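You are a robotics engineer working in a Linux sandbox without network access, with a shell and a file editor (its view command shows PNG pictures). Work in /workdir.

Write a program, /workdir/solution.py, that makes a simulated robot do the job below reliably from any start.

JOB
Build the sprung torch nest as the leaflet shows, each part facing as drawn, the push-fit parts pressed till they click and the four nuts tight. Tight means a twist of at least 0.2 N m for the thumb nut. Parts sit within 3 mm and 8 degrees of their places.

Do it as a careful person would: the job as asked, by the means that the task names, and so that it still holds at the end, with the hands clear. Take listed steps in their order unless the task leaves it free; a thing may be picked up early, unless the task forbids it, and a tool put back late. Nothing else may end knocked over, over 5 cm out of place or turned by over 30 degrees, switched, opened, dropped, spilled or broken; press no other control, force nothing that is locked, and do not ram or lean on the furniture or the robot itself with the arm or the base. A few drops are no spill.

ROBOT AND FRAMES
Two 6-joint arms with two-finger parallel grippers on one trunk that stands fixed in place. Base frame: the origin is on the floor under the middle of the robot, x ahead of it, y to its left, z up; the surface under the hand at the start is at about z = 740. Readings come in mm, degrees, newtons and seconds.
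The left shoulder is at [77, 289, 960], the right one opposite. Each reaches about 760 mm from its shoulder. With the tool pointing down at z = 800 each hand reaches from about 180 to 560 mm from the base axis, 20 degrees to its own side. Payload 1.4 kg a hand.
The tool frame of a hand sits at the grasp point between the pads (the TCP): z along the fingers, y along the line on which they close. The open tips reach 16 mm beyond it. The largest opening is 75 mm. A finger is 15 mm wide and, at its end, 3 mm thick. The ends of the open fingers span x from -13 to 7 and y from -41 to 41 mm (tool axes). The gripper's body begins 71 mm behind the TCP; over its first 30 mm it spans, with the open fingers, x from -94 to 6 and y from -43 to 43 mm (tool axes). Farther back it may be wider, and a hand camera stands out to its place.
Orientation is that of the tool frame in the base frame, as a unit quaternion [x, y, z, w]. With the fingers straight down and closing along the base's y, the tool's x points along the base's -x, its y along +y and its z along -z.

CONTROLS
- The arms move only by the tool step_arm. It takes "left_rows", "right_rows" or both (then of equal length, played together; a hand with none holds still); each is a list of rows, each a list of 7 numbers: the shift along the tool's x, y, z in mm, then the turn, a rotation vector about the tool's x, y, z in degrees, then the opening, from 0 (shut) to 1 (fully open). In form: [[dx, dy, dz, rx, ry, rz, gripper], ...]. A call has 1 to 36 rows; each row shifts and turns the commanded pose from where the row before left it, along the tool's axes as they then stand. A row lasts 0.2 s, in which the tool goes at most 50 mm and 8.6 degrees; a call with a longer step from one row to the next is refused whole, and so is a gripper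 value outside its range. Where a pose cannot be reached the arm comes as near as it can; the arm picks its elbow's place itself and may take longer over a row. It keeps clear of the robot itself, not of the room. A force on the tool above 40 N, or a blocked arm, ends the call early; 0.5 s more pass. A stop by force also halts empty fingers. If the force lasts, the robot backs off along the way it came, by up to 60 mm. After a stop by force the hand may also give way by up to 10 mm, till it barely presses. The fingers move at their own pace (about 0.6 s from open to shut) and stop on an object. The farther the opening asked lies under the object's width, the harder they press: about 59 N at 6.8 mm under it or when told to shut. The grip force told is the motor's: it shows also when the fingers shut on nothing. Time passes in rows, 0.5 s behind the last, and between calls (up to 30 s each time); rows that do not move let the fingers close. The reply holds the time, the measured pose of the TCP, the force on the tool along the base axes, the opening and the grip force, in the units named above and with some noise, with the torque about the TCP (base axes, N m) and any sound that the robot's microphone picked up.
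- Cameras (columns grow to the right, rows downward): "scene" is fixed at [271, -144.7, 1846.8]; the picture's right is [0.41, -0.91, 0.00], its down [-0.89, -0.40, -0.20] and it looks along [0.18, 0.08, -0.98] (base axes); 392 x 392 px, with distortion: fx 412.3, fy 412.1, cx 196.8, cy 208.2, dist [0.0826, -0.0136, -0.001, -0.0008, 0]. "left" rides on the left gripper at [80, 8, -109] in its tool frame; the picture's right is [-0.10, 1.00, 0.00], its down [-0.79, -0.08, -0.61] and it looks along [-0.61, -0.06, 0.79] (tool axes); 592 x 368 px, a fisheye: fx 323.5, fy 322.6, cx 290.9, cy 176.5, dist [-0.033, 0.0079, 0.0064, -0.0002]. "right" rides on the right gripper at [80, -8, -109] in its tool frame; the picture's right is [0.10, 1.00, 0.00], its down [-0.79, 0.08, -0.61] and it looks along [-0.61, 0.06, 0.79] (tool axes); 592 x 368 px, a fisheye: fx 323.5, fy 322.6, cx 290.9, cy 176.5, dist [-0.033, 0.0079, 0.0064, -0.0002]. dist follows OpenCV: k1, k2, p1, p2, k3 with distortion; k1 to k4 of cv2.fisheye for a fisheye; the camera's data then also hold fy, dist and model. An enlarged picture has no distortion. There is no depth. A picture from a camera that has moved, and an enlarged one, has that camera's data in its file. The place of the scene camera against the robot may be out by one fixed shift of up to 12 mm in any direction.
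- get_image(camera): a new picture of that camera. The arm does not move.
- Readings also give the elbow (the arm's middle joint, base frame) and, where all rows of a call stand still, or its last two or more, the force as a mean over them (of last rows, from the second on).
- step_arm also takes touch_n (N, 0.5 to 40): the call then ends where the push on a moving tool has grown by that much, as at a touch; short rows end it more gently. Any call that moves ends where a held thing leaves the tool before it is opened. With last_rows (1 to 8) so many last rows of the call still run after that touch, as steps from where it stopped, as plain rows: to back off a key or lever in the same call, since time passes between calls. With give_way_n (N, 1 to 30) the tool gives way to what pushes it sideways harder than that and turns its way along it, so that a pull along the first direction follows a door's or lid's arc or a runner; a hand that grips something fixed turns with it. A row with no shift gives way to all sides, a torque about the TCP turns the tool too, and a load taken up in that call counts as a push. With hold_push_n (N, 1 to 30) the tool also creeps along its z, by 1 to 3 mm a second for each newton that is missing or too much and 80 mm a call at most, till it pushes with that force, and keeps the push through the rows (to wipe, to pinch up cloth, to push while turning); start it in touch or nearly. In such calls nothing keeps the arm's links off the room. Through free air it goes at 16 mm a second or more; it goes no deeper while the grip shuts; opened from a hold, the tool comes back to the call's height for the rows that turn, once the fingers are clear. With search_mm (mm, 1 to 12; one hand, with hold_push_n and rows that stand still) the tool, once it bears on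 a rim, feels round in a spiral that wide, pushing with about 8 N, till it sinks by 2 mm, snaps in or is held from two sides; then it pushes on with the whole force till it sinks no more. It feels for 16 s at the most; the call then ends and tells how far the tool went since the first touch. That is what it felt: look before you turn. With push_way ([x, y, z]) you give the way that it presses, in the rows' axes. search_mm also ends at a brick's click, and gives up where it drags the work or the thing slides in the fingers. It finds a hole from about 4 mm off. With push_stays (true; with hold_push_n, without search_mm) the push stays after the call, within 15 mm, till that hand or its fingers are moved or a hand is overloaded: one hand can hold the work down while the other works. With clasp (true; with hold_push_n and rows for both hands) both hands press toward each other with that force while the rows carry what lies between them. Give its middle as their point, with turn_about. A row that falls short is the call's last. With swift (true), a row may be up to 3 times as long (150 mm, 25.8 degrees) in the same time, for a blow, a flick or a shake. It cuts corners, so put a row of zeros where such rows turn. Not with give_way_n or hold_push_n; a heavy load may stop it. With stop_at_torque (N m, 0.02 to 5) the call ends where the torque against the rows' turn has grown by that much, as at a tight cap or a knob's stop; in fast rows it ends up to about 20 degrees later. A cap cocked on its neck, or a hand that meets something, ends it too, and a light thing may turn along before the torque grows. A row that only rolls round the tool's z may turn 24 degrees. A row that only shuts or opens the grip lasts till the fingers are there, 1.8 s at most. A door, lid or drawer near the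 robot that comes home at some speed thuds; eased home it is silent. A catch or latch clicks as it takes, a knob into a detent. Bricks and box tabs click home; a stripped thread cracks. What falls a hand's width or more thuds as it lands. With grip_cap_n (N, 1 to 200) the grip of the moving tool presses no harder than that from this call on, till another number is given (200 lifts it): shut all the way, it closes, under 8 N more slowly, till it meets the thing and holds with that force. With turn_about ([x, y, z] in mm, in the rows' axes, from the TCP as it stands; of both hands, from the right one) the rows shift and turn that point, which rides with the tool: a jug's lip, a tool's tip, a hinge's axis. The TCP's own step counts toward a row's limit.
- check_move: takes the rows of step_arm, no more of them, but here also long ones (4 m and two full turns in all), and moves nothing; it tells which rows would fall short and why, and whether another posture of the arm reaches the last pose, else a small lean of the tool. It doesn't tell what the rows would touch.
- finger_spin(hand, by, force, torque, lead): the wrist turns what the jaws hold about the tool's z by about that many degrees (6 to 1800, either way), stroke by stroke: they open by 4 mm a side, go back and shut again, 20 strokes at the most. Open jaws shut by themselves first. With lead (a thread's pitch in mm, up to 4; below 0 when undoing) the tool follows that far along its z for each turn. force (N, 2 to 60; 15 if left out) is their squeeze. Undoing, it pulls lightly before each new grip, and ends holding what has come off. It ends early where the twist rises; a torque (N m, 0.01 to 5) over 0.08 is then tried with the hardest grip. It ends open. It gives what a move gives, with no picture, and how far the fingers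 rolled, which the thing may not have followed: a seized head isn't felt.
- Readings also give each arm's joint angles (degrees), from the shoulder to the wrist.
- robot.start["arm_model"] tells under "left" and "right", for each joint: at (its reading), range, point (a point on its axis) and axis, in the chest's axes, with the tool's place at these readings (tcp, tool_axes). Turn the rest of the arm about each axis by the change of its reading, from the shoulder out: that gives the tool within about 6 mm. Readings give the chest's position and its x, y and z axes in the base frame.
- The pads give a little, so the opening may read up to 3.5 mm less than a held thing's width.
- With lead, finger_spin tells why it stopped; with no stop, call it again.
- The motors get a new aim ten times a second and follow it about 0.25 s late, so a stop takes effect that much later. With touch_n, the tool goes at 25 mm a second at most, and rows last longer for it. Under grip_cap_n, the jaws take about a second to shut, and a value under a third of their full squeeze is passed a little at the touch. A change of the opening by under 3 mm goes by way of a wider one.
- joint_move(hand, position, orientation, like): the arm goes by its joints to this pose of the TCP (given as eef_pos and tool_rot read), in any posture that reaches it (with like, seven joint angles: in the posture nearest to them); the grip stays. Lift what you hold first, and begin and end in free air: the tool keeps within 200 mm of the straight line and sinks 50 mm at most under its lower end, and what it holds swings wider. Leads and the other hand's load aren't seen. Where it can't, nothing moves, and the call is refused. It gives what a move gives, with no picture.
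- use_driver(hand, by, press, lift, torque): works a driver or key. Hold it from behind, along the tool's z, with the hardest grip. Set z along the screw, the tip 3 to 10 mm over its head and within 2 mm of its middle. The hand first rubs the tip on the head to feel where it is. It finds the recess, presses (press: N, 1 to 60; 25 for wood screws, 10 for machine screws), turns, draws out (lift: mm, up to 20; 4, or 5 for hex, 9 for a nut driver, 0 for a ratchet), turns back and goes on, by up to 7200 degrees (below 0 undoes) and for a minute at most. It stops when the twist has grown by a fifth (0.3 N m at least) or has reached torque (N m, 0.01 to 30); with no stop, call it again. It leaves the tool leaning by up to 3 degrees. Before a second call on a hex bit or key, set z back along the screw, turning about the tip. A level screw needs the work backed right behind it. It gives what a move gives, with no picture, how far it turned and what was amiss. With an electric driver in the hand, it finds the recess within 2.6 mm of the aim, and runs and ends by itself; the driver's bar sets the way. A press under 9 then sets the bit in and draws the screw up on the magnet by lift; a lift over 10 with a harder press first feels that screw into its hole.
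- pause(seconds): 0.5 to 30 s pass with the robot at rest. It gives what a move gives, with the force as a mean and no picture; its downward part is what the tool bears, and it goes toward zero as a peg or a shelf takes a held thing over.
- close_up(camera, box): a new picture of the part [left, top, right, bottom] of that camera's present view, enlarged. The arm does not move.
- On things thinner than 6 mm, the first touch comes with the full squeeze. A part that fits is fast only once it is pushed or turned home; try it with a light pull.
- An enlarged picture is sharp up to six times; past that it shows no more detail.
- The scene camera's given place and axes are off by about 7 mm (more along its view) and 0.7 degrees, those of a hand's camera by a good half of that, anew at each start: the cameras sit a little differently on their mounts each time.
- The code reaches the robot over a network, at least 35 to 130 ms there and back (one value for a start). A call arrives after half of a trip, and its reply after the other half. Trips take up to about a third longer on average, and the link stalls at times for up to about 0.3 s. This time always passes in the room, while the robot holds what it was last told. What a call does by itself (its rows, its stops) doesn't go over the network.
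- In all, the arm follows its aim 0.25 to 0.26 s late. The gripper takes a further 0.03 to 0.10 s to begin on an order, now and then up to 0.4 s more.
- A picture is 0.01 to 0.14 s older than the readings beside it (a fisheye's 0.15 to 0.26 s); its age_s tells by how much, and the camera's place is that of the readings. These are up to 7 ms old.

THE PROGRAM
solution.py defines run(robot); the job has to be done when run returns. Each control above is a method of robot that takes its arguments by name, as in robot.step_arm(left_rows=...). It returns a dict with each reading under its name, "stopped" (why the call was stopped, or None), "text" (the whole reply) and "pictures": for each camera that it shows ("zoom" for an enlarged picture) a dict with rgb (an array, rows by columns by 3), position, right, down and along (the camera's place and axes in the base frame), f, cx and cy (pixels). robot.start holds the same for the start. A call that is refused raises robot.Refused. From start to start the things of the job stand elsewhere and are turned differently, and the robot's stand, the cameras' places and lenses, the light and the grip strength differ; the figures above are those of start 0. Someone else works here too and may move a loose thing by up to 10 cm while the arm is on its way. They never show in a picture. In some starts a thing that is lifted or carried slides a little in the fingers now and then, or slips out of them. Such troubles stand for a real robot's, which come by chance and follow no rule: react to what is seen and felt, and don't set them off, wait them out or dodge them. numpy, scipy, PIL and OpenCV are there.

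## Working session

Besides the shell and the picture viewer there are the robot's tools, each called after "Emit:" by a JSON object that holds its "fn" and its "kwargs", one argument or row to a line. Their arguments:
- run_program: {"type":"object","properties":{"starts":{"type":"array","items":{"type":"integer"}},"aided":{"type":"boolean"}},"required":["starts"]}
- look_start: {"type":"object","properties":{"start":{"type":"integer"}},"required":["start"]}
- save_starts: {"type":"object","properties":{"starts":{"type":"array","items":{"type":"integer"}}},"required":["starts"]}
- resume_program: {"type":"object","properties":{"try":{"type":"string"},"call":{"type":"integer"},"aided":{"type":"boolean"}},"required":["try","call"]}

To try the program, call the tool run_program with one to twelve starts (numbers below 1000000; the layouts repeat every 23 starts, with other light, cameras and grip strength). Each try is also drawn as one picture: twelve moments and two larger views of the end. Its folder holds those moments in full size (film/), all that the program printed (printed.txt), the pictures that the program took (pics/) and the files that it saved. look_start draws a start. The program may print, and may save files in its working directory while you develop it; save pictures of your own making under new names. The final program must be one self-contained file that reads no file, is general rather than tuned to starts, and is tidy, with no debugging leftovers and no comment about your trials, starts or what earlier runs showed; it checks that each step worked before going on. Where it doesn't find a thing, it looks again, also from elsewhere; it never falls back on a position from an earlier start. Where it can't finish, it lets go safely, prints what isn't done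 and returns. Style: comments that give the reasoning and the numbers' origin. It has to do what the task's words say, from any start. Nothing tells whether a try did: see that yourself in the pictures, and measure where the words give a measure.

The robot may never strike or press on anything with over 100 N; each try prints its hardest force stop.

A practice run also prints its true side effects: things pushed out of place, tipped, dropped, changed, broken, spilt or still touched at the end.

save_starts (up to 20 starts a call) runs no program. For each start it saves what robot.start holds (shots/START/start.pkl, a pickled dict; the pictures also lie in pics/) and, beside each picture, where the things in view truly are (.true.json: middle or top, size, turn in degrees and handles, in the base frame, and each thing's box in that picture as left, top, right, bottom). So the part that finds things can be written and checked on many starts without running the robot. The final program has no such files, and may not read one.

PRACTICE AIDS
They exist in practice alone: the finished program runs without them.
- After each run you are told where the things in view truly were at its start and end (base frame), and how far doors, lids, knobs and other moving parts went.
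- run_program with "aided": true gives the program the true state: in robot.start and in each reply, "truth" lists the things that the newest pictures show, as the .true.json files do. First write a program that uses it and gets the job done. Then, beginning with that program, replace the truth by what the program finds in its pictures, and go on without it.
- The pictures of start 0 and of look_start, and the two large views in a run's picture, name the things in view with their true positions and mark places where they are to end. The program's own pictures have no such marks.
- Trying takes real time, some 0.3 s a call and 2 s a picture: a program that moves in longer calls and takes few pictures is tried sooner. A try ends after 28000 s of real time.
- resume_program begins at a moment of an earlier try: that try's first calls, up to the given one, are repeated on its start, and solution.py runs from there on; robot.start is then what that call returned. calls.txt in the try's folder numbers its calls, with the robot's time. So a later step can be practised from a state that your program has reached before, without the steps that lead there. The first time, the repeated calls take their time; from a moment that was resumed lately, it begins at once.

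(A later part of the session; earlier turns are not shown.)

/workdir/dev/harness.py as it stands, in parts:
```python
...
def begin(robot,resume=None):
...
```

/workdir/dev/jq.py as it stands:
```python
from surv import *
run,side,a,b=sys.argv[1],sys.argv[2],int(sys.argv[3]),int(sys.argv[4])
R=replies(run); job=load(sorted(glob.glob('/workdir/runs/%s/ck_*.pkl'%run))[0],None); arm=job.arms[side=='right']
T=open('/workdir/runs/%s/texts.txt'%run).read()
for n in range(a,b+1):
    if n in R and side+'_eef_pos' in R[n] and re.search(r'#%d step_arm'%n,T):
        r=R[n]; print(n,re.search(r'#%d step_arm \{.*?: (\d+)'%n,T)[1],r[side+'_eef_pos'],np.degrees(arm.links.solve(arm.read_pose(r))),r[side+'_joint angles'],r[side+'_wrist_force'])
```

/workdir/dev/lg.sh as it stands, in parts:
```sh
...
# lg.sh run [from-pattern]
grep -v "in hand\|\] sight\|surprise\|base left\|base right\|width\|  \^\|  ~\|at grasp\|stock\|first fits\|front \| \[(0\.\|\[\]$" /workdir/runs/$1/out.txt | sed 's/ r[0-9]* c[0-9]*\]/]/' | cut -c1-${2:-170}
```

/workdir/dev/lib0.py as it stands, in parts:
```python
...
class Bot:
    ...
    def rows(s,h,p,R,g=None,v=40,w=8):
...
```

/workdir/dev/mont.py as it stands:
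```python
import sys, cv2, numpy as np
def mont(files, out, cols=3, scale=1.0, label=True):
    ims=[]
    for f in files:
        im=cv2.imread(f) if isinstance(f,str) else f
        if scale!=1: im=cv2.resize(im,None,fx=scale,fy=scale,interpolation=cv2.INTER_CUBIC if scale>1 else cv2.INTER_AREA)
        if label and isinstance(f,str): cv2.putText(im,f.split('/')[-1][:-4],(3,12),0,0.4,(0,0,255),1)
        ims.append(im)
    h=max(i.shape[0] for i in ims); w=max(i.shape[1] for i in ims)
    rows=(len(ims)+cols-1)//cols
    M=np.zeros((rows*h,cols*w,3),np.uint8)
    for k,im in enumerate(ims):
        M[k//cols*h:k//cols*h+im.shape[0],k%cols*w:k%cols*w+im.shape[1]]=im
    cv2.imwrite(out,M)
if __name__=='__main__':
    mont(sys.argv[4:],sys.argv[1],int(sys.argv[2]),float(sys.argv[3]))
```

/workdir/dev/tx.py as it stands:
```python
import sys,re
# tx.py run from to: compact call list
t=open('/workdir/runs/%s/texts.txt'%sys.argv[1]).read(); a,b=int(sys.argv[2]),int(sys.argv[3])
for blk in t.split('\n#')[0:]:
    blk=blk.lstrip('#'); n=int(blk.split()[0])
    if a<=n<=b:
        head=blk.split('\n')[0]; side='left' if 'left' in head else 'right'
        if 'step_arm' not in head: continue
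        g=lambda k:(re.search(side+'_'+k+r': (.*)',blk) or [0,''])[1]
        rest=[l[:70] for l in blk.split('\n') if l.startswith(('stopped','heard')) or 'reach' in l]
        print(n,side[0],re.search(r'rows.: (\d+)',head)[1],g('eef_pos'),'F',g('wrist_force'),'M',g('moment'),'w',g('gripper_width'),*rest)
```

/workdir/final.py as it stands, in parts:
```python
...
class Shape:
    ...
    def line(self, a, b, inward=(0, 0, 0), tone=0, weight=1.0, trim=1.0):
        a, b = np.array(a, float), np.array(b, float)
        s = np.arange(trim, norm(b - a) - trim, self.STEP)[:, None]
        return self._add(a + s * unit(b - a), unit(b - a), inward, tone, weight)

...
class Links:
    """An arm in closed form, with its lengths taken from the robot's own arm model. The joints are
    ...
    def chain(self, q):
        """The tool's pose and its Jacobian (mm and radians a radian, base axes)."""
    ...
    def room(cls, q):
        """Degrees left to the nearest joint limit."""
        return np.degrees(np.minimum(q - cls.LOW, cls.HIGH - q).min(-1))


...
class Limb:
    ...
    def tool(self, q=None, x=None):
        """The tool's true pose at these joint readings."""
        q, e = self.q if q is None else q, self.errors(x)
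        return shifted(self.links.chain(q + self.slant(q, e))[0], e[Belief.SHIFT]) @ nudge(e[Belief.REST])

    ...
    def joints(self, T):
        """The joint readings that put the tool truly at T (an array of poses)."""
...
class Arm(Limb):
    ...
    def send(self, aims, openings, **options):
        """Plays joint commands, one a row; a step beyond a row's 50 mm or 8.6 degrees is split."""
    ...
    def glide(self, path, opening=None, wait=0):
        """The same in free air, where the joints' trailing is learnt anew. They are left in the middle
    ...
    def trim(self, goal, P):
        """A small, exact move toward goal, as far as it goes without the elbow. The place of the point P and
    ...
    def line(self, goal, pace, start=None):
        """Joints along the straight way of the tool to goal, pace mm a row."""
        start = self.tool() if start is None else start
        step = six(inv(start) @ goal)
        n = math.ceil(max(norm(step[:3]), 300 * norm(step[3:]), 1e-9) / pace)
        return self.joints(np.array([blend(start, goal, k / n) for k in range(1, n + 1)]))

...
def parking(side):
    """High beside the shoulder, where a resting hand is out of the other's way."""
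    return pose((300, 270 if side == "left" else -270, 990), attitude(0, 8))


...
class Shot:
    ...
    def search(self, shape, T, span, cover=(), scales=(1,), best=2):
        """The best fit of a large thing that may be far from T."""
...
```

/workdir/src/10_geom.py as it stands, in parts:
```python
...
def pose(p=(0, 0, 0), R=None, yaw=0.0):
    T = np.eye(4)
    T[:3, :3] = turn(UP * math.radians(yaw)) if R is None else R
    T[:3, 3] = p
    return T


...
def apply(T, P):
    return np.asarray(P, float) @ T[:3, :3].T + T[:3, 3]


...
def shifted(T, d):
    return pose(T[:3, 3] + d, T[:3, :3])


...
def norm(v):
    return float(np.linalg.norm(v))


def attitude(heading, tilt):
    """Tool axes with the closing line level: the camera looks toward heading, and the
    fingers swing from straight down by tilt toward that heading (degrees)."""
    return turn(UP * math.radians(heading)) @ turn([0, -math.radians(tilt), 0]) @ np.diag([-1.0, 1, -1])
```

View /workdir/v/a.png

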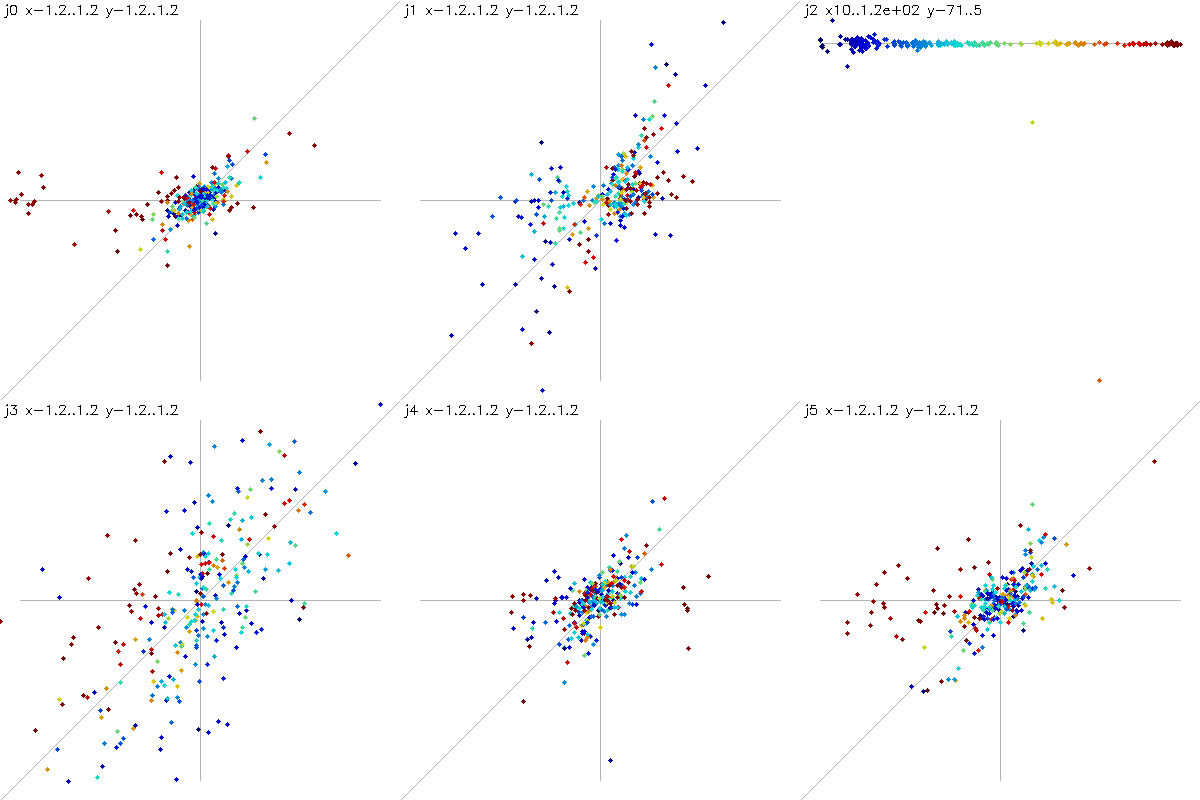

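```bash
cd /workdir; n=$(grep -B1 -m1 'arm was blocked' runs/042_start54/out.txt | head -1 | sed 's/^\[\([0-9]*\).*/\1/'); grep 'sensor' runs/042_start54/out.txt | grep -v '] stock' | cut -c1-210 | head -20; python3 dev/tx.py 042_start54 $((n-2)) $((n+12)) | cut -c1-220; grep -A22 "^#$((n+1)) " runs/042_start54/texts.txt | grep -i 'right\|stop' | cut -c1-200; grep -m2 -B3 -A3 'out of reach' runs/042_start54/texts.txt | cut -c1-330
```

```text
[22 38s r107 c19] sensor [(0.42, 0.59, array([240.,  64.]))]
[1146 2081s r3240 c195] leg sensor right last (239,60) h80 t25 q[ 64  31 104  17  -8 -13] (542,-104) h10 t25 q[23 46 63 43  4 14]
Trouble with the sensor: stopped in row 18 (right hand): the arm was blocked (arm near the robot's body); the commanded pose is now the measured one
[1149 2092s r3247 c195] leg sensor right last (239,60) h80 t25 q[ 64  31 104  17  -8 -13] (542,-104) h10 t25 q[23 46 63 43  4 13]
Trouble with the sensor: the right arm fell short
[1152 2100s r3253 c196] leg sensor right last (239,60) h80 t25 q[ 64  31 104  17  -8 -13] (542,-104) h10 t25 q[23 46 63 43  4 13]
Trouble with the sensor: the right arm fell short
[1155 2109s r3258 c196] leg sensor right last (239,60) h80 t25 q[ 64  31 104  17  -8 -13] (542,-104) h10 t25 q[23 46 63 43  4 13]
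Trouble with the sensor: the right arm fell short
[1158 2117s r3265 c197] leg sensor right last (239,60) h80 t25 q[ 64  31 104  17  -8 -13] (542,-104) h10 t25 q[23 46 63 43  4 13]
Trouble with the sensor: the right arm fell short
[1161 2126s r3273 c197] leg sensor right last (239,60) h80 t25 q[ 64  31 104  17  -8 -13] (542,-104) h10 t25 q[23 46 63 43  4 13]
Trouble with the sensor: the right arm fell short
[1164 2134s r3279 c197] leg sensor right last (239,60) h80 t25 q[ 64  31 104  17  -8 -13] (542,-104) h10 t25 q[23 46 63 43  4 13]
Trouble with the sensor: the right arm fell short
core.Trouble: many tries did not fit the sensor
[1169 2146s r3289 c197] END ['sensor', 'ring', 'tube']
1147 r 21 [228.5, 65.3, 826.5] F [0.0, 1.2, -2.4] M [0.04, 0.01, -0.02] w 75.0 stopped in row 18 (right hand): the arm was blocked (arm near the robo
1148 r 1 [228.3, 65.9, 827.1] F [0.3, -0.8, -1.2] M [0.02, -0.08, 0.0] w 75.0
1149 r 17 [302.1, -263.2, 995.2] F [-1.0, -0.5, 0.5] M [-0.01, 0.04, 0.01] w 75.0
1150 r 17 [234.8, 66.5, 811.3] F [0.3, -0.7, 1.5] M [-0.05, 0.02, -0.02] w 75.0 right hand out of reach, approached as far as the arm can: row 13 (row
1151 r 1 [236.4, 65.7, 812.0] F [0.0, 0.0, -1.0] M [0.02, -0.01, -0.01] w 75.0
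1152 r 17 [300.4, -267.2, 994.3] F [-3.6, -1.2, -3.1] M [0.04, -0.07, 0.0] w 75.0
1153 r 17 [235.0, 60.8, 805.7] F [-0.5, -3.5, 1.8] M [-0.06, -0.06, -0.1] w 75.0 right hand out of reach, approached as far as the arm can: row 13 (row
1154 r 1 [235.9, 60.7, 805.8] F [1.6, 2.0, -2.0] M [0.04, 0.04, 0.0] w 75.0
1155 r 17 [302.4, -267.9, 993.0] F [-1.8, -0.7, -0.4] M [-0.01, 0.06, -0.01] w 75.0
1156 r 17 [235.2, 61.6, 809.3] F [0.2, 1.1, 2.1] M [-0.06, 0.02, -0.07] w 75.0 right hand out of reach, approached as far as the arm can: row 13 (row
1157 r 1 [236.5, 60.7, 809.3] F [-0.7, 0.4, -0.2] M [0.0, 0.04, -0.03] w 75.0
1158 r 17 [307.4, -268.9, 992.6] F [-0.7, -0.3, 1.1] M [-0.01, 0.03, 0.02] w 75.0
#1147 step_arm {'right_rows': 21}
right_eef_pos: [228.5, 65.3, 826.5]
right_tool_rot: [-0.619, 0.747, 0.16, 0.182]
right_wrist_force: [0.0, 1.2, -2.4]
right_moment: [0.04, 0.01, -0.02]
right_gripper_width: 75.0
right_finger_force: 0.0
right_joint angles: [63.4, 23.1, 0.0, 115.1, 14.9, 81.9, -13.8]
right_elbow: [116.3, -185.9, 1200.1]
right joints allow a turn about the tool's z of: [130.0, -30.0]
stops so far: 2, the hardest at 40 N
stopped in row 18 (right hand): the arm was blocked (arm near the robot's body); the commanded pose is now the measured one
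right_finger_force: 0.1
right_joint angles: [62.4, 25.0, 0.0, 117.1, 9.5, 81.5, -13.3]
right_elbow: [122.5, -184.6, 1199.4]
right hand out of reach, approached as far as the arm can: row 13 (row 13: the arm would meet the robot's body; short by 9.0 mm and 2.0 degrees)
right joints allow a turn about the tool's z of: [130.0, -10.0]
chest position: [-0.1, -0.0, 960.0]
chest axes: [[1.0, 0.0, 0.0], [0.0, 1.0, 0.0], [0.0, 0.0, 1.0]]
--
right_finger_force: 0.0
right_joint angles: [62.4, 25.3, 0.0, 117.8, 9.3, 82.3, -13.8]
right_elbow: [119.2, -181.3, 1196.9]
right hand out of reach, approached as far as the arm can: row 13 (row 13: the arm would meet the robot's body; short by 7.0 mm and 1.0 degrees)
right joints allow a turn about the tool's z of: [140.0, -10.0]
chest position: [-0.1, -0.0, 960.0]
chest axes: [[1.0, 0.0, 0.0], [0.0, 1.0, 0.0], [0.0, 0.0, 1.0]]
```

```bash
cd /workdir; python3 dev/lg.py 042_start47 1140 1290 | cut -c1-300; grep -m2 'out of reach' runs/042_start47/texts.txt | cut -c1-330;  echo; n=$(grep -B1 -m1 'passed its limit' runs/042_start54/out.txt | head -1 | sed 's/^\[\([0-9]*\).*/\1/'); python3 dev/lg.py 042_start54 $((n-30)) $((n+40)) | cut -c1-400;  python3 dev/tx.py 042_start54 $((n-8)) $((n+4)) | cut -c1-220
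```

```text
Trouble with the thumb nut: the fingers do not come to the thumb nut (0.2,0.4,c-6.4,1°)♪snap SEATED L0.86 slot 28 37.0 7.2
1149 2101s tube right [ 525. -300.] (763,-435) h-32 t70 (519,-290) h-60 t70 | L0.90 h0.86/2.6
Trouble with the tube: the fingers do not come to the tube L0.79 slot 28 31.7 7.0
1176 2142s tube right [ 525. -300.] (764,-435) h-32 t70 (519,-290) h-60 t70 | L0.87 h0.87/1.7
Trouble with the tube: the fingers do not come to the tube L0.80 slot 28 27.9 10.9 L0.79 slot 28 53.2 16.4
1206 2186s tube right [ 525. -300.] (764,-435) h-22 t70 (518,-291) h-50 t70 | L0.99 put down [-0.7  0.6 -0.1 -0.4 -0.  -0.6] L0.82 slot 357 72.2 9.2
1224 2222s tube right last (524,-305) h97 t25 (541,-60) h9 t25 | L0.87 h0.71/1.8 (1.4,-0.3,c22.9,1°) (-0.6,2.3,c4.9,1°) peck heard: snap (0.1,-0.2,c-12.3,2°)♪snap SEATED
Trouble with the tube: the right arm fell short L0.84 slot 271 108.8 13.1
1252 2280s tube right last (540,-62) h31 t30 (541,-62) h29 t30 | L0.87 heard: pop (-1.5,0.9,c20.3,1°) (0.2,-1.8,c6.8,0°) peck heard: snap (-0.2,0.3,c-13.2,0°)♪snap SEATED L0.83 slot 269 106.8 13.3 turned -0.18116348150120345 END []
right hand out of reach, approached as far as the arm can: row 1 (row 1: the arm can't take that pose from this posture; short by 4.0 mm and 1.0 degrees)


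Trouble with the limit switch: the fingers do not come to the limit switch 0.19 0.31 0.36 0.54 E0.97/z0.0
908 1673s thumb nut right [500.  75.] (676,-104) h60 t50 (493,69) h40 t50 | L0.96 h0.93/3.3 h0.94/1.6 h0.93/4.6
Trouble with the thumb nut: stopped in row 4 (right hand): the force on the tool passed its limit at 40 N (the readings are from after the stop); the commanded pose is now the measured one
932 1715s thumb nut right [500.  75.] (691,-101) h60 t52 (493,69) h40 t52 | L0.96
934 1724s thumb nut right [500.  75.] (681,-103) h60 t50 (493,69) h40 t50 | L0.96 put down [-0.  -2.5 -1.5 -0.  -0.1  0.3]
951 1751s thumb nut right last (495,70) h40 t30 (576,-21) h30 t30 | L0.96
Trouble with the sensor: stopped in row 18 (right hand): the arm was blocked (arm near the robot's body); the commanded pose is now the measured one
Trouble with the sensor: the right arm fell short
Trouble with the sensor: the right arm fell short
Trouble with the sensor: the right arm fell short
Trouble with the sensor: the right arm fell short
Trouble with the sensor: the right arm fell short
Trouble with the sensor: the right arm fell short
Traceback (most recent call last):
core.Trouble: many tries did not fit the sensor
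921 r 4 [683.8, -100.0, 773.0] F [-11.9, -2.4, 2.0] M [-0.03, -0.1, 0.0] w 38.0
924 r 4 [688.6, -100.2, 783.1] F [-14.6, -1.5, 1.9] M [0.05, -0.12, 0.05] w 38.0
927 r 4 [694.4, -98.7, 786.8] F [-11.8, -2.6, 2.2] M [0.09, -0.19, -0.02] w 38.0
930 r 4 [686.4, -99.5, 773.5] F [2.1, -0.7, 0.7] M [-0.05, -0.03, 0.02] w 37.9 stopped in row 4 (right hand): the force on the tool passed its limit 
931 r 1 [681.7, -100.7, 767.0] F [14.2, 2.2, -2.6] M [-0.06, 0.12, 0.06] w 38.0
932 r 23 [299.6, -260.4, 982.9] F [-1.4, -0.2, 0.2] M [0.02, 0.01, 0.03] w 38.0
933 r 21 [687.3, -106.1, 795.0] F [9.0, 1.0, -0.8] M [-0.01, 0.01, 0.05] w 52.1
```

```bash
cd /workdir/dev; awk -F'[][ ]' '$2>=908 && $2<=945' ../runs/042_start54/out.txt | grep 'leg\|at grasp' | sed 's/ r[0-9]* c[0-9]*//' | cut -c1-170; python3 jq.py 042_start54 right 908 945; grep -n 'out of reach' ../runs/042_start47/texts.txt | cut -c1-40; python3 tx.py 042_start47 1238 1248 | cut -c1-150;  python3 jq.py 042_start47 right 1240 1248
```

```text
[908 1673s] leg thumb nut right [500.  75.] (676,-104) h60 t50 q[ 11  75  30  32 -37 -35] (493,69) h40 t50 q[41 50 85 -9  0  2]
[914 1692s]   at grasp [-7.8  0.4 -6.2 -0.1 -0.3 -0.6] [-0.19  0.51 10.04]
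[917 1695s]   at grasp [ 3.7  2.7  0.2 -0.5  0.4  0.2] [-3.59 -0.59 -3.  ]
[920 1698s]   at grasp [-6.2 -1.9 -4.1  0.4 -0.3 -0.4] [ 2.15 -0.23  7.48]
[923 1701s]   at grasp [-2.  -0.  -1.5  0.  -0.2 -0.2] [0.14 0.14 2.49]
[926 1704s]   at grasp [-8.7 -2.2 -5.8  0.4 -0.6 -0.6] [ 2.62 -0.08 10.54]
[929 1707s]   at grasp [ 8.   5.4 -1.2 -0.9  1.2  1.1] [-8.   -2.55 -5.53]
[932 1715s] leg thumb nut right [500.  75.] (691,-101) h60 t52 q[ 11  80  20  35 -38 -34] (493,69) h40 t52 q[ 41  49  87 -12   0   2]
[934 1724s] leg thumb nut right [500.  75.] (681,-103) h60 t50 q[ 11  77  25  35 -36 -35] (493,69) h40 t50 q[41 50 85 -9  0  2]
[939 1734s]   at grasp [-5.9 -0.1 -1.9  0.3 -0.5 -0.6] [1.39 2.02 5.82]
[942 1737s]   at grasp [ 4.1  3.   2.7 -0.1 -0.   0.1] [-2.92  0.99 -4.87]
[945 1740s]   at grasp [ 0.6  1.9  0.7  0.4 -0.5 -0.5] [-1.46  1.14 -0.83]
909 28 [671.4, -108.8, 797.6] [ 10.1   70.98  32.65  34.66 -37.61 -36.01] [10.1, 71.1, 0.0, 46.2, 21.1, 52.4, -36.0] [9.1, 1.6, -1.5]
911 5 [681.5, -106.5, 798.3] [ 10.25  73.74  27.39  35.95 -37.14 -35.9 ] [10.2, 73.8, 0.0, 41.1, 22.3, 52.8, -36.1] [-2.5, 0.2, 0.6]
912 10 [684.3, -100.3, 786.5] [ 10.85  76.74  23.98  36.17 -36.57 -35.41] [10.8, 76.8, 0.0, 37.5, 22.6, 53.4, -35.5] [4.0, 0.5, -1.1]
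915 4 [682.0, -102.1, 773.4] [ 10.73  78.53  22.76  36.82 -36.58 -35.33] [10.7, 78.5, 0.0, 36.5, 23.1, 53.4, -35.3] [0.5, 0.7, -1.0]
918 4 [687.7, -100.4, 783.1] [ 10.84  78.46  21.32  36.89 -36.29 -35.17] [10.8, 78.3, 0.0, 35.4, 23.0, 53.7, -35.3] [-10.0, -1.3, 2.0]
921 4 [683.8, -100.0, 773.0] [ 10.88  79.43  21.15  37.21 -36.57 -35.24] [10.9, 79.4, 0.0, 34.9, 23.5, 53.4, -35.3] [-11.9, -2.4, 2.0]
924 4 [688.6, -100.2, 783.1] [ 10.82  79.33  19.48  38.   -36.4  -35.2 ] [10.8, 79.5, 0.0, 32.9, 24.6, 53.6, -35.3] [-14.6, -1.5, 1.9]
927 4 [694.4, -98.7, 786.8] [ 10.8   82.24  13.07  40.84 -36.62 -35.18] [10.8, 82.1, 0.0, 27.1, 26.9, 53.5, -35.1] [-11.8, -2.6, 2.2]
930 4 [686.4, -99.5, 773.5] [ 10.65  81.99  15.95  40.03 -37.59 -35.41] [10.7, 82.1, 0.0, 29.4, 26.5, 52.4, -35.4] [2.1, -0.7, 0.7]
931 1 [681.7, -100.7, 767.0] [ 10.63  80.95  19.18  38.64 -37.52 -35.28] [10.6, 81.0, 0.0, 32.9, 24.9, 52.4, -35.3] [14.2, 2.2, -2.6]
932 23 [299.6, -260.4, 982.9] [ 7.79 -9.04 97.67 78.28  0.3   9.94] [7.8, -9.0, 0.0, 111.4, 64.5, 90.3, 10.0] [-1.4, -0.2, 0.2]
933 21 [687.3, -106.1, 795.0] [ 10.1   75.02  26.39  34.15 -37.37 -35.11] [10.1, 74.9, 0.0, 40.5, 20.2, 52.6, -35.0] [9.0, 1.0, -0.8]
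936 5 [675.9, -107.1, 784.5] [ 10.45  73.51  30.45  34.   -36.38 -35.63] [10.4, 73.5, 0.0, 44.2, 20.3, 53.5, -35.7] [-1.9, -0.5, -0.7]
937 7 [683.1, -98.4, 782.4] [ 11.07  76.22  26.18  34.02 -36.36 -35.06] [11.1, 76.2, 0.0, 40.0, 20.2, 53.6, -35.0] [1.3, 0.3, -0.2]
940 4 [679.5, -99.9, 772.4] [ 11.    76.41  27.76  32.94 -36.34 -34.92] [11.0, 76.5, 0.0, 41.3, 19.4, 53.6, -35.0] [9.8, 1.4, -2.1]
943 4 [680.4, -100.0, 777.0] [ 11.    75.24  29.48  31.58 -36.25 -34.96] [11.0, 75.2, 0.0, 43.3, 17.8, 53.7, -35.0] [11.8, 2.0, -2.5]
21683:right hand out of reach, approache
1240 r 36 [543.3, -63.7, 862.8] F [-6.7, -4.1, 1.9] M [0.24, -0.28, 0.04] w 40.6 heard: snap
1244 r 1 [543.6, -63.1, 863.2] F [-13.9, -7.5, -2.8] M [0.39, -0.28, 0.03] w 40.6
1245 r 1 [543.4, -63.4, 863.5] F [-1.1, 0.4, -0.9] M [-0.01, 0.02, 0.0] w 74.5
1246 r 5 [546.5, -62.3, 876.1] F [2.4, 1.1, 0.8] M [0.0, 0.03, -0.03] w 74.5
1247 r 21 [545.3, -63.1, 882.2] F [-3.0, -0.6, 0.2] M [0.03, -0.03, 0.0] w 74.5 right hand out of reach, approached as far as the arm can: row 1 (row 
1248 r 1 [551.4, -58.7, 900.2] F [-2.2, -2.6, 0.3] M [0.02, -0.05, 0.03] w 74.5
1240 36 [543.3, -63.7, 862.8] [27.07 59.25 28.74 72.99  7.85 17.47] [27.1, 59.3, 0.0, 42.3, 59.3, 97.9, 17.5] [-6.7, -4.1, 1.9]
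1244 1 [543.6, -63.1, 863.2] [27.07 60.17 26.85 74.3   7.7  17.41] [27.1, 60.4, 0.0, 40.2, 60.8, 97.7, 17.5] [-13.9, -7.5, -2.8]
1245 1 [543.4, -63.4, 863.5] [27.05 60.02 27.06 74.24  7.71 17.51] [27.0, 60.1, 0.0, 40.6, 60.6, 97.7, 17.5] [-1.1, 0.4, -0.9]
1246 5 [546.5, -62.3, 876.1] [26.99 63.56 17.3  80.82  7.65 17.38] [27.0, 64.0, 0.0, 30.2, 67.5, 97.7, 17.5] [2.4, 1.1, 0.8]
1247 21 [545.3, -63.1, 882.2] [26.98 68.81  5.34 88.68  7.68 17.45] [27.0, 69.3, 0.0, 18.1, 75.4, 97.7, 17.5] [-3.0, -0.6, 0.2]
1248 1 [551.4, -58.7, 900.2] [27.15 69.55 -0.   90.31  7.83 17.46] [27.2, 68.7, 0.0, 15.6, 75.5, 97.9, 17.5] [-2.2, -2.6, 0.3]
```

```bash
cd /workdir/dev; for n in $(grep -B1 'held thing left' ../runs/042_start50/out.txt | grep '^\[' | sed 's/^\[\([0-9]*\).*/\1/'); do echo "-- $n"; awk -F'[][ ]' -v n=$n '$2>=n-25 && $2<=n+1' ../runs/042_start50/out.txt | grep 'leg\|at grasp\|width\|in hand' | tail -4| sed 's/ r[0-9]* c[0-9]*//' | cut -c1-150; python3 tx.py 042_start50 $((n)) $((n+4)) | cut -c1-170; done; python3 lg.py 042_start50 1 560 | grep -i 'plate\|stock' | cut -c1-260
```

```text
-- 45
[38 107s] leg limit switch right [ 450. -100.] (451,-125) h57 t10 q[ 25  47  74  52  -6 -33] (450,-100) h-40 t10 q[25 49 71 58  8 64]
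[44 121s] in hand limit switch 0.89 [ 0.1  0.3 -0.   0.3  0.5 -0. ]
[44 121s]   at grasp [-0.1 -0.3  0.6  0.   0.1 -0.2] [ 0.36 -0.03 -0.63]
[45 122s]   width 12.6 (np.float64(14.0), np.float64(14.0))
45 r 1 [448.4, -126.1, 766.9] F [-0.4, 0.5, -0.3] M [0.03, -0.01, -0.01] w 12.6
46 r 25 [431.5, -113.1, 798.5] F [2.9, 1.6, 0.9] M [-0.09, 0.05, -0.04] w 0.1 stopped in row 15 (right hand): the held thing left the tool; the comm
47 r 1 [431.2, -112.6, 798.4] F [-0.4, 0.3, 0.5] M [-0.04, 0.07, 0.0] w 0.1
48 r 14 [296.4, -270.8, 987.1] F [-0.6, -0.4, -1.4] M [0.03, -0.04, -0.04] w 0.1
49 r 17 [390.2, -137.1, 827.3] F [-0.8, -1.0, -0.9] M [0.0, 0.04, -0.03] w 75.2
-- 281
[274 546s]   at grasp [-2.  -0.7 -1.4  0.  -0.3  0.1] [ 1.13 -0.63  2.22]
[277 549s] in hand plate 0.74 [ 0.6 -0.3  0.1  0.4 -0.4  0.1]
[277 549s]   at grasp [-0.7 -0.5 -0.5  0.  -0.2  0.1] [ 0.45 -0.47  0.83]
[279 552s]   width 32.9 (np.float64(33.4), np.float64(33.4))
281 l 36 [431.8, 73.0, 878.2] F [-4.4, 1.7, -1.3] M [-0.05, -0.06, -0.05] w 0.0 heard: thud stopped in row 22 (left hand): the held thing left the tool; the comma
282 l 1 [443.7, 67.8, 888.0] F [-4.5, 2.2, -1.7] M [0.06, -0.05, 0.0] w 0.0
283 l 14 [296.3, 270.5, 986.8] F [1.5, 0.3, 1.8] M [0.01, 0.08, 0.01] w 0.0
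284 r 17 [394.3, 11.0, 807.7] F [-2.3, -1.8, -0.2] M [0.03, -0.07, -0.02] w 74.7
-- 320
[311 613s] leg plate left [300.  50.] (438,80) h-49 t10 q[-30  49  71  52   4  19] (300,50) h-100 t10 q[-48  32 101  41   9  52]
[318 639s] in hand plate 0.67 [ 0.3  0.3 -0.   0.3  0.3  0. ]
[318 639s]   at grasp [-0.2  0.9 -0.8  0.   0.1  0.2] [0.7  0.62 0.82]
[320 643s]   width 33.0 (np.float64(33.4), np.float64(33.4))
320 l 1 [433.4, 79.6, 764.3] F [-1.1, 2.2, 5.5] M [-0.16, -0.03, -0.04] w 33.0
321 l 1 [434.0, 79.6, 765.4] F [-3.9, 3.1, -2.6] M [-0.01, -0.18, -0.04] w 33.0
322 l 22 [405.9, 61.5, 839.6] F [-4.4, 2.1, 0.1] M [-0.01, -0.02, -0.03] w 0.1 stopped in row 9 (left hand): the held thing left the tool; the comman
323 l 1 [407.0, 60.8, 841.8] F [2.6, -2.9, -2.4] M [0.06, -0.03, 0.04] w 0.1
324 l 14 [293.5, 269.0, 986.4] F [-1.4, 0.1, -0.9] M [-0.02, 0.03, -0.05] w 0.1
-- 377
[368 741s] leg plate right last (298,47) h80 t30 q[ 53  35 101  18 -14 -25] (563,-66) h-7 t30 q[28 57 47 52 16 30]
[375 757s] in hand plate 0.83 [-1.4 -0.9 -0.7  0.5  0.4  0.2]
[375 757s]   at grasp [-0.6 -0.4 -0.3 -0.1 -0.2 -0.2] [0.42 0.36 0.61]
[377 760s]   width 33.0 (np.float64(33.4), np.float64(33.4))
377 r 1 [292.2, 51.0, 765.7] F [1.4, -0.5, 7.2] M [-0.08, 0.16, 0.02] w 33.0
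378 r 1 [292.8, 51.9, 767.0] F [0.6, 2.1, -4.9] M [0.01, -0.12, -0.01] w 33.0
379 r 30 [332.8, 60.5, 888.4] F [3.1, 2.6, 0.4] M [-0.03, 0.03, -0.06] w 0.0 stopped in row 11 (right hand): the held thing left the tool; the comm
380 r 1 [336.8, 68.6, 901.1] F [-0.7, -1.8, -2.6] M [0.0, -0.01, 0.03] w 0.0
381 r 17 [296.1, -268.6, 990.3] F [0.6, -0.1, 0.7] M [-0.03, 0.1, -0.01] w 0.0
22 38s stock 19 way guide bush [672.  16.] inf 7.2 guide bush 7.2
76 181s stock 19
267 530s plate left [300.  50.] (620,238) h2 t30 (299,55) h-80 t30 | L0.73 heard: thud
Trouble with the plate: stopped in row 22 (left hand): the held thing left the tool; the commanded pose is now the measured one nest 0.79 [ 1.4 -1.1 -1.2  0.2 -0.1 -0.1]
311 613s stock 19
311 613s plate left [300.  50.] (438,80) h-49 t10 (300,50) h-100 t10 | L0.64
Trouble with the plate: stopped in row 9 (left hand): the held thing left the tool; the commanded pose is now the measured one nest 0.8 [ 0.5  0.3 -0.8  0.1 -0.3 -0.1]
353 704s stock 19
353 704s plate left [300.  50.] (441,79) h-51 t10 (300,50) h-100 t10 | L0.63 put down [-1.5  1.4  0.5  0.3  0.7 -0.2]
368 741s plate right last (298,47) h80 t30 (563,-66) h-7 t30 | L0.80 h0.83/1.8
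Trouble with the plate: stopped in row 11 (right hand): the held thing left the tool; the commanded pose is now the measured one nest 0.79 [-0.4  0.9 -0.3  0.1 -0.1 -0. ]
411 827s stock 19
411 827s plate right last (295,51) h79 t30 (564,-66) h-7 t30 | L0.83 (1.3,-2.1,c13.1,1°) peck (0.5,-1.8,c-18.6,0°) (1.3,-1.4,c-24.6,0°) worst 1.9 (0.1,0.3,c-23.8,0°) worst 0.4 SEATED E0.71/z0.1
```

```bash
cd /workdir/dev; python3 - <<'EOF'
import re,numpy as np,glob
for run in sorted(glob.glob('/workdir/runs/04[12]_start*')):
    out=[];fresh=False;n=0
    for l in open(run+'/out.txt'):
        if ' width ' in l and 'twist' not in l: fresh=True
        elif 'at grasp' in l or 'leg ' in l or 'strokes' in l: fresh=False
        elif 'left the tool' in l: out.append('OUT:'+l.split(':')[0][17:]); fresh=False
        elif fresh and (m:=re.search(r'in hand (.*) (0\.\d+) \[(.*)\]',l)):
            x=np.array(m[3].split(),float); fresh=False; n+=1
            if np.linalg.norm(x[:3])>3.2: out.append('%s%s'%(m[1][-6:],x[:3].round().astype(int)))
    print(run[-11:],n,*out)
EOF
```

```text
041_start23 16 e bush[5 0 0]
041_start24 25 tube[ 4 -4 -1]
041_start25 27 switch[3 1 3]
041_start26 16
041_start27 24 OUT:plate
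041_start28 20 sensor[0 2 3]
041_start29 15
041_start30 9
041_start31 27
041_start32 16
041_start33 1
041_start34 13
042_start46 24
042_start47 25
042_start48 22 sensor[4 0 1]
042_start49 24
042_start50 24 OUT:limit switch OUT:plate OUT:plate OUT:plate
042_start51 20
042_start52 26
042_start53 23
042_start54 22
042_start55 27
042_start56 23
042_start57 23
```

```bash
cd /workdir/dev; awk -F'[][ ]' '$2>=1060 && $2<=1085' ../runs/042_start51/out.txt | sed 's/ r[0-9]* c[0-9]*//' | cut -c1-130 | tail -16; python3 tx.py 042_start51 1072 1083; grep 'strokes' ../runs/042_start51/out.txt; echo; grep -h 'locate thumb' ../runs/042_start46/out.txt | cut -c1-170;  grep -h -B2 'buffer is not where' ../runs/042_start56/out.txt | cut -c1-200; python3 lg.py 042_start56 40 150 | cut -c1-250; python3 lg.py 042_start48 290 370 | cut -c1-400; ls ../runs/042_start46/dbg | grep '04[3-6].*locate.jpg'
```

```text
[1060 1912s]   twist 0.18 16 65.2 24.3 [-9.4, -7.6, 6.1] [0.09, 0.1, 0.13]
[1061 1912s]   twist 0.16 16 65.2 24.3 [-6.9, -7.1, 3.3] [0.11, 0.1, 0.09]
[1062 1913s]   twist 0.18 16 65.2 24.5 [-6.8, -7.4, 3.1] [0.12, 0.08, 0.1]
[1063 1914s]   twist 0.19 16 65.2 24.5 [-1.8, -2.7, 1.7] [-0.03, 0.13, 0.16]
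[1067 1921s]   width 24.2 (np.float64(26.0),)
[1068 1922s]   twist 0.11 17 64.8 24.1 [5.6, 1.3, 1.9] [-0.15, -0.14, 0.07]
[1069 1923s]   twist 0.15 17 64.8 24.1 [4.1, 1.3, 0.1] [-0.12, -0.29, 0.13]
[1070 1924s]   twist 0.10 17 64.8 24.1 [7.1, 3.8, 0.2] [-0.19, 0.14, 0.09]
[1071 1925s]   twist 0.14 17 64.8 24.1 [0.5, -1.3, 0.6] [0.07, -0.18, 0.13]
[1072 1926s]   twist 0.19 17 64.8 24.1 [-6.6, -5.6, -0.1] [0.24, -0.09, 0.14]
[1073 1927s]   twist 0.20 17 64.8 24.1 [-7.8, -7.8, -0.3] [0.27, -0.16, 0.11]
[1074 1928s]   twist -0.01 17 64.8 24.1 [2.1, 0.1, 0.3] [0.3, -0.08, 0.0]
[1075 1929s]   twist 0.24 17 64.8 24.1 [-3.3, -6.4, 0.3] [-0.05, 0.17, 0.16]
[1079 1936s]   width 0.0 (np.float64(26.0),)
1072 r 2 [554.2, 16.0, 828.0] F [-6.6, -5.6, -0.1] M [0.24, -0.09, 0.14] w 24.1
1073 r 2 [553.4, 18.7, 826.6] F [-7.8, -7.8, -0.3] M [0.27, -0.16, 0.11] w 24.1
1074 r 2 [553.3, 21.7, 825.4] F [2.1, 0.1, 0.3] M [0.3, -0.08, 0.0] w 24.1
1075 r 1 [553.1, 23.0, 824.3] F [-3.3, -6.4, 0.3] M [-0.05, 0.17, 0.16] w 24.1
1076 r 1 [554.2, 22.8, 825.0] F [1.6, 0.4, 0.0] M [-0.06, 0.06, -0.08] w 24.1
1077 r 1 [554.2, 23.0, 824.9] F [5.5, 5.0, -0.3] M [-0.07, 0.06, 0.05] w 42.3
1078 r 18 [569.7, 8.3, 844.7] F [-7.6, -2.7, 0.0] M [0.04, -0.09, 0.0] w 42.3
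1079 r 1 [566.3, 10.6, 846.8] F [-0.8, 0.8, 0.2] M [0.07, 0.06, 0.04] w 0.0
1080 r 1 [565.5, 11.3, 846.7] F [6.4, 2.2, 1.0] M [-0.04, 0.03, 0.0] w 0.0
1081 r 1 [565.9, 11.7, 846.5] F [7.6, 2.2, 1.5] M [-0.05, 0.03, 0.0] w 7.8
1082 r 23 [317.7, -266.7, 1003.6] F [-2.2, -0.7, -1.1] M [0.01, -0.03, 0.01] w 7.8
1083 l 17 [526.5, 75.4, 793.6] F [7.8, -3.2, -0.5] M [0.01, -0.03, -0.06] w 74.8
[465 828s r1274 c124] strokes left 30 480.0 350.0
[638 1134s r1751 c138] strokes right 10 180.0 40.0
[808 1439s r2269 c154] strokes right 30 180.0 40.0
[953 1706s r2730 c167] strokes right 45 180.0 70.0

[433 768s r1125 c114] locate thumb nut [0.04 0.04 0.04] [ -6.58 -15.5    0.03] z 0.0 yaw 0 lean 0.0
[465 837s r1195 c124] locate thumb nut [0.08 0.09 0.43] [ 5.43 -3.9  -1.29] z -1.3 yaw 0 lean 2.5
[620 1122s r1645 c143] locate thumb nut [0.89 0.89 0.89] [ 0.79 -3.29 -0.35] z -0.4 yaw 0 lean 0.2
[815 1456s r2196 c167] locate thumb nut [0.9  0.9  0.45] [ 5.45 -6.12 -0.3 ] z -0.3 yaw 0 lean 0.2
[1045 1818s r2833 c187] locate thumb nut [0.85 0.85 0.84] [ 0.13 -0.87 -0.13] z -0.1 yaw 0 lean 0.2
[65 150s r295 c45] leg stop buffer right last (421,62) h40 t25 q[45 52 66 34  1  3] (526,-7) h31 t25 q[32 60 47 46 -1 -1]
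[67 157s r301 c46] locate stop buffer [0.08 0.1  0.1 ] [23.82  2.56  0.45] z 0.5 yaw 0 lean 0.1
Trouble with the stop buffer: the stop buffer is not where it should be

40 92s limit switch right last (428,-272) h-0 t25 (527,-58) h21 t25 | facing 0.69 0.52 0.18 L0.69
42 106s limit switch right last (437,-277) h-52 t30 (530,-62) h91 t30 | facing 0.79 0.54 0.42 L0.79 (3.5,0.3,c18.2,1°) (0.7,1.2,c4.0,0°) peck heard: snap (-0.4,-0.1,c-6.6,1°)♪snap SEATED
65 150s stop buffer right last (421,62) h40 t25 (526,-7) h31 t25 | L0.10
Trouble with the stop buffer: the stop buffer is not where it should be nest 0.8 [ 2.3 -0.3 -0.9 -0.  -0.4  0. ]
99 220s stock 19
99 220s stop buffer right last (476,85) h40 t30 (525,-10) h31 t30 | L0.98 (0.8,-2.7,c11.5,0°) peck heard: snap (-0.0,0.2,c-11.7,1°)♪snap SEATED
121 268s stop buffer right last (653,-69) h10 t40 (525,-108) h-19 t40 | L0.95 h0.97/1.8 (-2.2,-5.4,c5.4,1°) peck heard: snap (-0.7,0.0,c-11.5,1°)♪snap SEATED
140 303s red spring left last (373,177) h-20 t25 (492,29) h-29 t25 | L0.83

Trouble with the limit switch: the fingers do not come to the sensor
Trouble with the limit switch: the sensor is not where it should be
Trouble with the limit switch: the fingers do not come to the sensor
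Trouble with the limit switch: the fingers do not come to the thumb nut
Trouble with the limit switch: the fingers do not come to the limit switch P7:-0.5 P11:-1.9 P15:-2.9 P19:-4.8 regrip P7:-0.3 P11:-1.8 P15:-3.1 P19:-4.5 regrip P7:-0.9 P11:-2.3 P15:-3.8 P19:-4.8 SEATED E0.95/z-0.2
Trouble with the stop buffer: the stop buffer stands -0.2 mm above its seat and has not clicked
317 585s stop buffer right last (583,-115) h30 t30 (583,-115) h30 t30 | L0.96
Trouble with the stop buffer: the fingers do not come to the stop buffer
341 615s stop buffer right last (584,-114) h30 t30 (583,-115) h30 t30 | L0.96 heard: pop (1.0,-3.3,c9.4,1°) peck heard: snap (-0.4,0.5,c-12.5,0°)♪snap SEATED
360 646s red spring left last (588,118) h-20 t30 (550,28) h-30 t30 | L0.83
Trouble with the thumb nut: no hand can bring the thumb nut to its place
Trouble with the thumb nut: no hand can bring the thumb nut to its place
Trouble with the thumb nut: no hand can bring the thumb nut to its place
Trouble with the thumb nut: no hand can bring the thumb nut to its place
Trouble with the thumb nut: no hand can bring the thumb nut to its place
Trouble with the thumb nut: no hand can bring the thumb nut to its place
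Trouble with the thumb nut: no hand can bring the thumb nut to its place
Traceback (most recent call last):
core.Trouble: many tries did not fit the thumb nut
0433_locate.jpg
0465_locate.jpg
1045_locate.jpg
```

```bash
cd /workdir/dev; python3 jq.py 042_start51 right 1050 1079 | cut -c1-75; awk '/^#/{n=$1" "$2} /heard/{print n,$0}' ../runs/042_start48/texts.txt | head -8; python3 lg.py 042_start48 255 292 | grep -v Trouble| cut -c1-300; python3 mont.py ../v/a.png 2 1 ../runs/042_start46/dbg/0433_locate.jpg ../runs/042_start46/dbg/0465_locate.jpg
```

```text
1050 18 [561.9, 6.0, 825.4] [ 23.37  64.94  32.77  57.51 -41.41 -58.73] [23
1054 7 [566.8, 8.2, 840.3] [ 23.26  63.69  32.53  56.96 -41.84 -58.28] [23.
1055 1 [566.7, 8.3, 840.1] [ 23.28  63.96  31.99  57.49 -41.83 -58.63] [23.
1056 2 [563.5, 9.8, 841.0] [ 24.69  55.48  49.42  39.5  -34.92 -41.85] [24.
1057 2 [561.0, 10.8, 842.0] [ 26.69  49.72  61.68  25.29 -24.95 -25.98] [26
1058 2 [559.2, 12.6, 842.6] [ 29.31  47.17  66.82  19.18 -13.   -12.33] [29
1059 2 [557.8, 14.5, 842.7] [32.06 46.3  68.61 17.06 -0.67  0.45] [32.0, 46
1060 2 [556.3, 16.6, 840.2] [34.77 47.41 66.57 19.65 11.37 13.19] [34.8, 47
1061 2 [555.5, 18.8, 839.1] [37.21 50.3  60.24 27.48 22.66 26.92] [37.2, 50
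1062 2 [555.2, 20.9, 837.4] [39.16 55.61 49.09 40.46 32.29 42.14] [39.2, 55
1063 1 [555.4, 22.0, 836.7] [39.96 59.53 41.03 49.06 36.35 50.29] [40.0, 59
1064 1 [556.3, 21.8, 838.7] [39.93 59.41 40.94 49.03 36.51 50.15] [39.9, 59
1065 1 [557.1, 22.2, 839.0] [39.9  59.39 40.98 48.78 36.49 50.32] [39.9, 59
1066 18 [565.0, 6.2, 826.9] [ 23.2   64.98  32.66  56.78 -41.64 -58.35] [23
1067 1 [567.4, 5.8, 827.3] [ 23.17  64.78  33.03  56.   -41.27 -58.42] [23.
1068 2 [563.2, 7.7, 828.4] [ 24.85  56.33  50.24  38.33 -33.56 -41.32] [24.
1069 2 [560.1, 9.2, 829.5] [ 26.84  51.14  61.21  25.66 -24.02 -25.97] [26.
1070 2 [557.6, 11.5, 830.3] [ 29.36  48.33  67.25  18.36 -12.7  -12.08] [29
1071 2 [555.8, 13.3, 829.6] [32.04 47.73 68.44 17.11 -0.76  0.51] [32.0, 47
1072 2 [554.2, 16.0, 828.0] [34.78 48.72 66.47 19.61 11.21 13.47] [34.8, 48
1073 2 [553.4, 18.7, 826.6] [37.17 51.61 60.18 27.32 22.13 27.09] [37.2, 51
1074 2 [553.3, 21.7, 825.4] [39.17 57.23 48.14 41.21 31.82 43.05] [39.2, 57
1075 1 [553.1, 23.0, 824.3] [39.95 60.53 41.51 48.33 35.52 50.45] [39.9, 60
1076 1 [554.2, 22.8, 825.0] [39.89 60.82 40.79 48.82 35.64 50.53] [39.9, 60
1077 1 [554.2, 23.0, 824.9] [39.89 60.78 40.89 48.71 35.58 50.65] [39.9, 60
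1078 18 [569.7, 8.3, 844.7] [ 23.22  63.45  32.16  56.8  -41.55 -58.09] [23
1079 1 [566.3, 10.6, 846.8] [ 23.29  63.48  31.8   57.54 -42.61 -57.9 ] [23
#226 step_arm heard: snap
#246 step_arm heard: snap
#349 step_arm heard: pop
#354 step_arm heard: snap

267 508s stop buffer right last (467,-48) h30 t30 (583,-115) h29 t30 | L0.97 (2.1,-2.3,c8.8,1°) peck s0.54/8.6 (0.1,-0.2,c-2.8,0°) harder (-0.3,0.0,c-12.2,0°) down0.8 P7:-0.5 P11:-1.9 P15:-2.9
Traceback (most recent call last):
```

View /workdir/v/a.png

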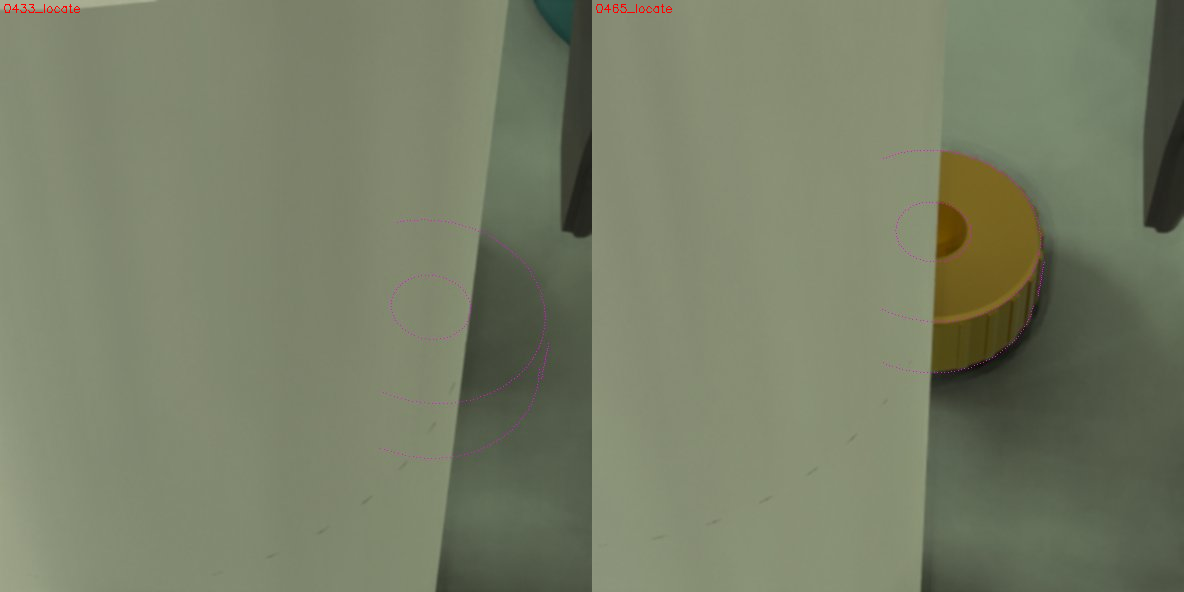

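```bash
cd /workdir; cat > solution.py <<'EOF'
import sys; sys.path.insert(0,'/workdir/dev')
from harness import *
def run(robot):
    job=begin(robot); rng=np.random.default_rng(int(abs(robot.start['left_eef_pos'][0])*10)); R=job.robot
    for a in job.arms: a.glide(a.line(parking(a.side),25))
    part=os.getcwd().endswith('46')
    if part:
        out=[]
        for arm,N in((job.arms[1],330),(job.arms[0],70)):
            s=1 if arm.side=='left' else -1; k=0
            while k<N:
                T=pose((rng.uniform(190,330),s*rng.uniform(-200,400),rng.uniform(750,900)),attitude(rng.uniform(0,360),rng.uniform(-10,55)))
                q=arm.joints(T[None])[0]
                if Links.room(q)<0: continue
                k+=1; mid=arm.joints(pose((400,s*150,900),attitude(0,10))[None])[0]
                path=np.vstack([np.linspace(arm.aim,mid,4)[1:],np.linspace(mid,q,25)[1:]]); A=arm.links.chain(arm.aim)[0]; rows=[]
                for p in path:
                    B=arm.links.chain(p)[0]; x=six(inv(A)@B); A=B; rows.append([*x[:3].tolist(),*np.degrees(x[3:]).tolist(),0.7])
                try: t=R.check_move(**{arm.side+'_rows':rows})['text']
                except robot.Refused as e: t='REFUSED %s'%e
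                out.append((arm.side,path,t))
        pickle.dump(out,open('probe.pkl','wb')); return
    arm=job.arms[1]; out=[]; send=arm.send
    def spy(aims,*a,**k):
        send(aims,*a,**k); r=arm.reply; out.append((np.array(aims),arm.q.copy(),r['right_wrist_force'],r['right_moment'],arm.trail.copy()))
    arm.send=spy
    for elbow in (22,35,70,22):
        T0=None
        for x in range(300,700,2):
            T=pose((x,-150,900),attitude(15,20)); q=arm.joints(T[None])[0]
            if np.degrees(q[2])<elbow: break
        print(x,np.degrees(q)); arm.glide(np.linspace(arm.q,q,16)[1:])
        for i in range(24):
            try:
                if i%4==3: arm.send([arm.aim]*3,[arm.opening]*3)
                else: arm.trim(shifted(T,rng.normal(0,2,3)),apply(arm.tool(),PINCH))
            except Trouble as e: print(e)
    pickle.dump(out,open('defl.pkl','wb'))
EOF
```

```text
(no output)
```

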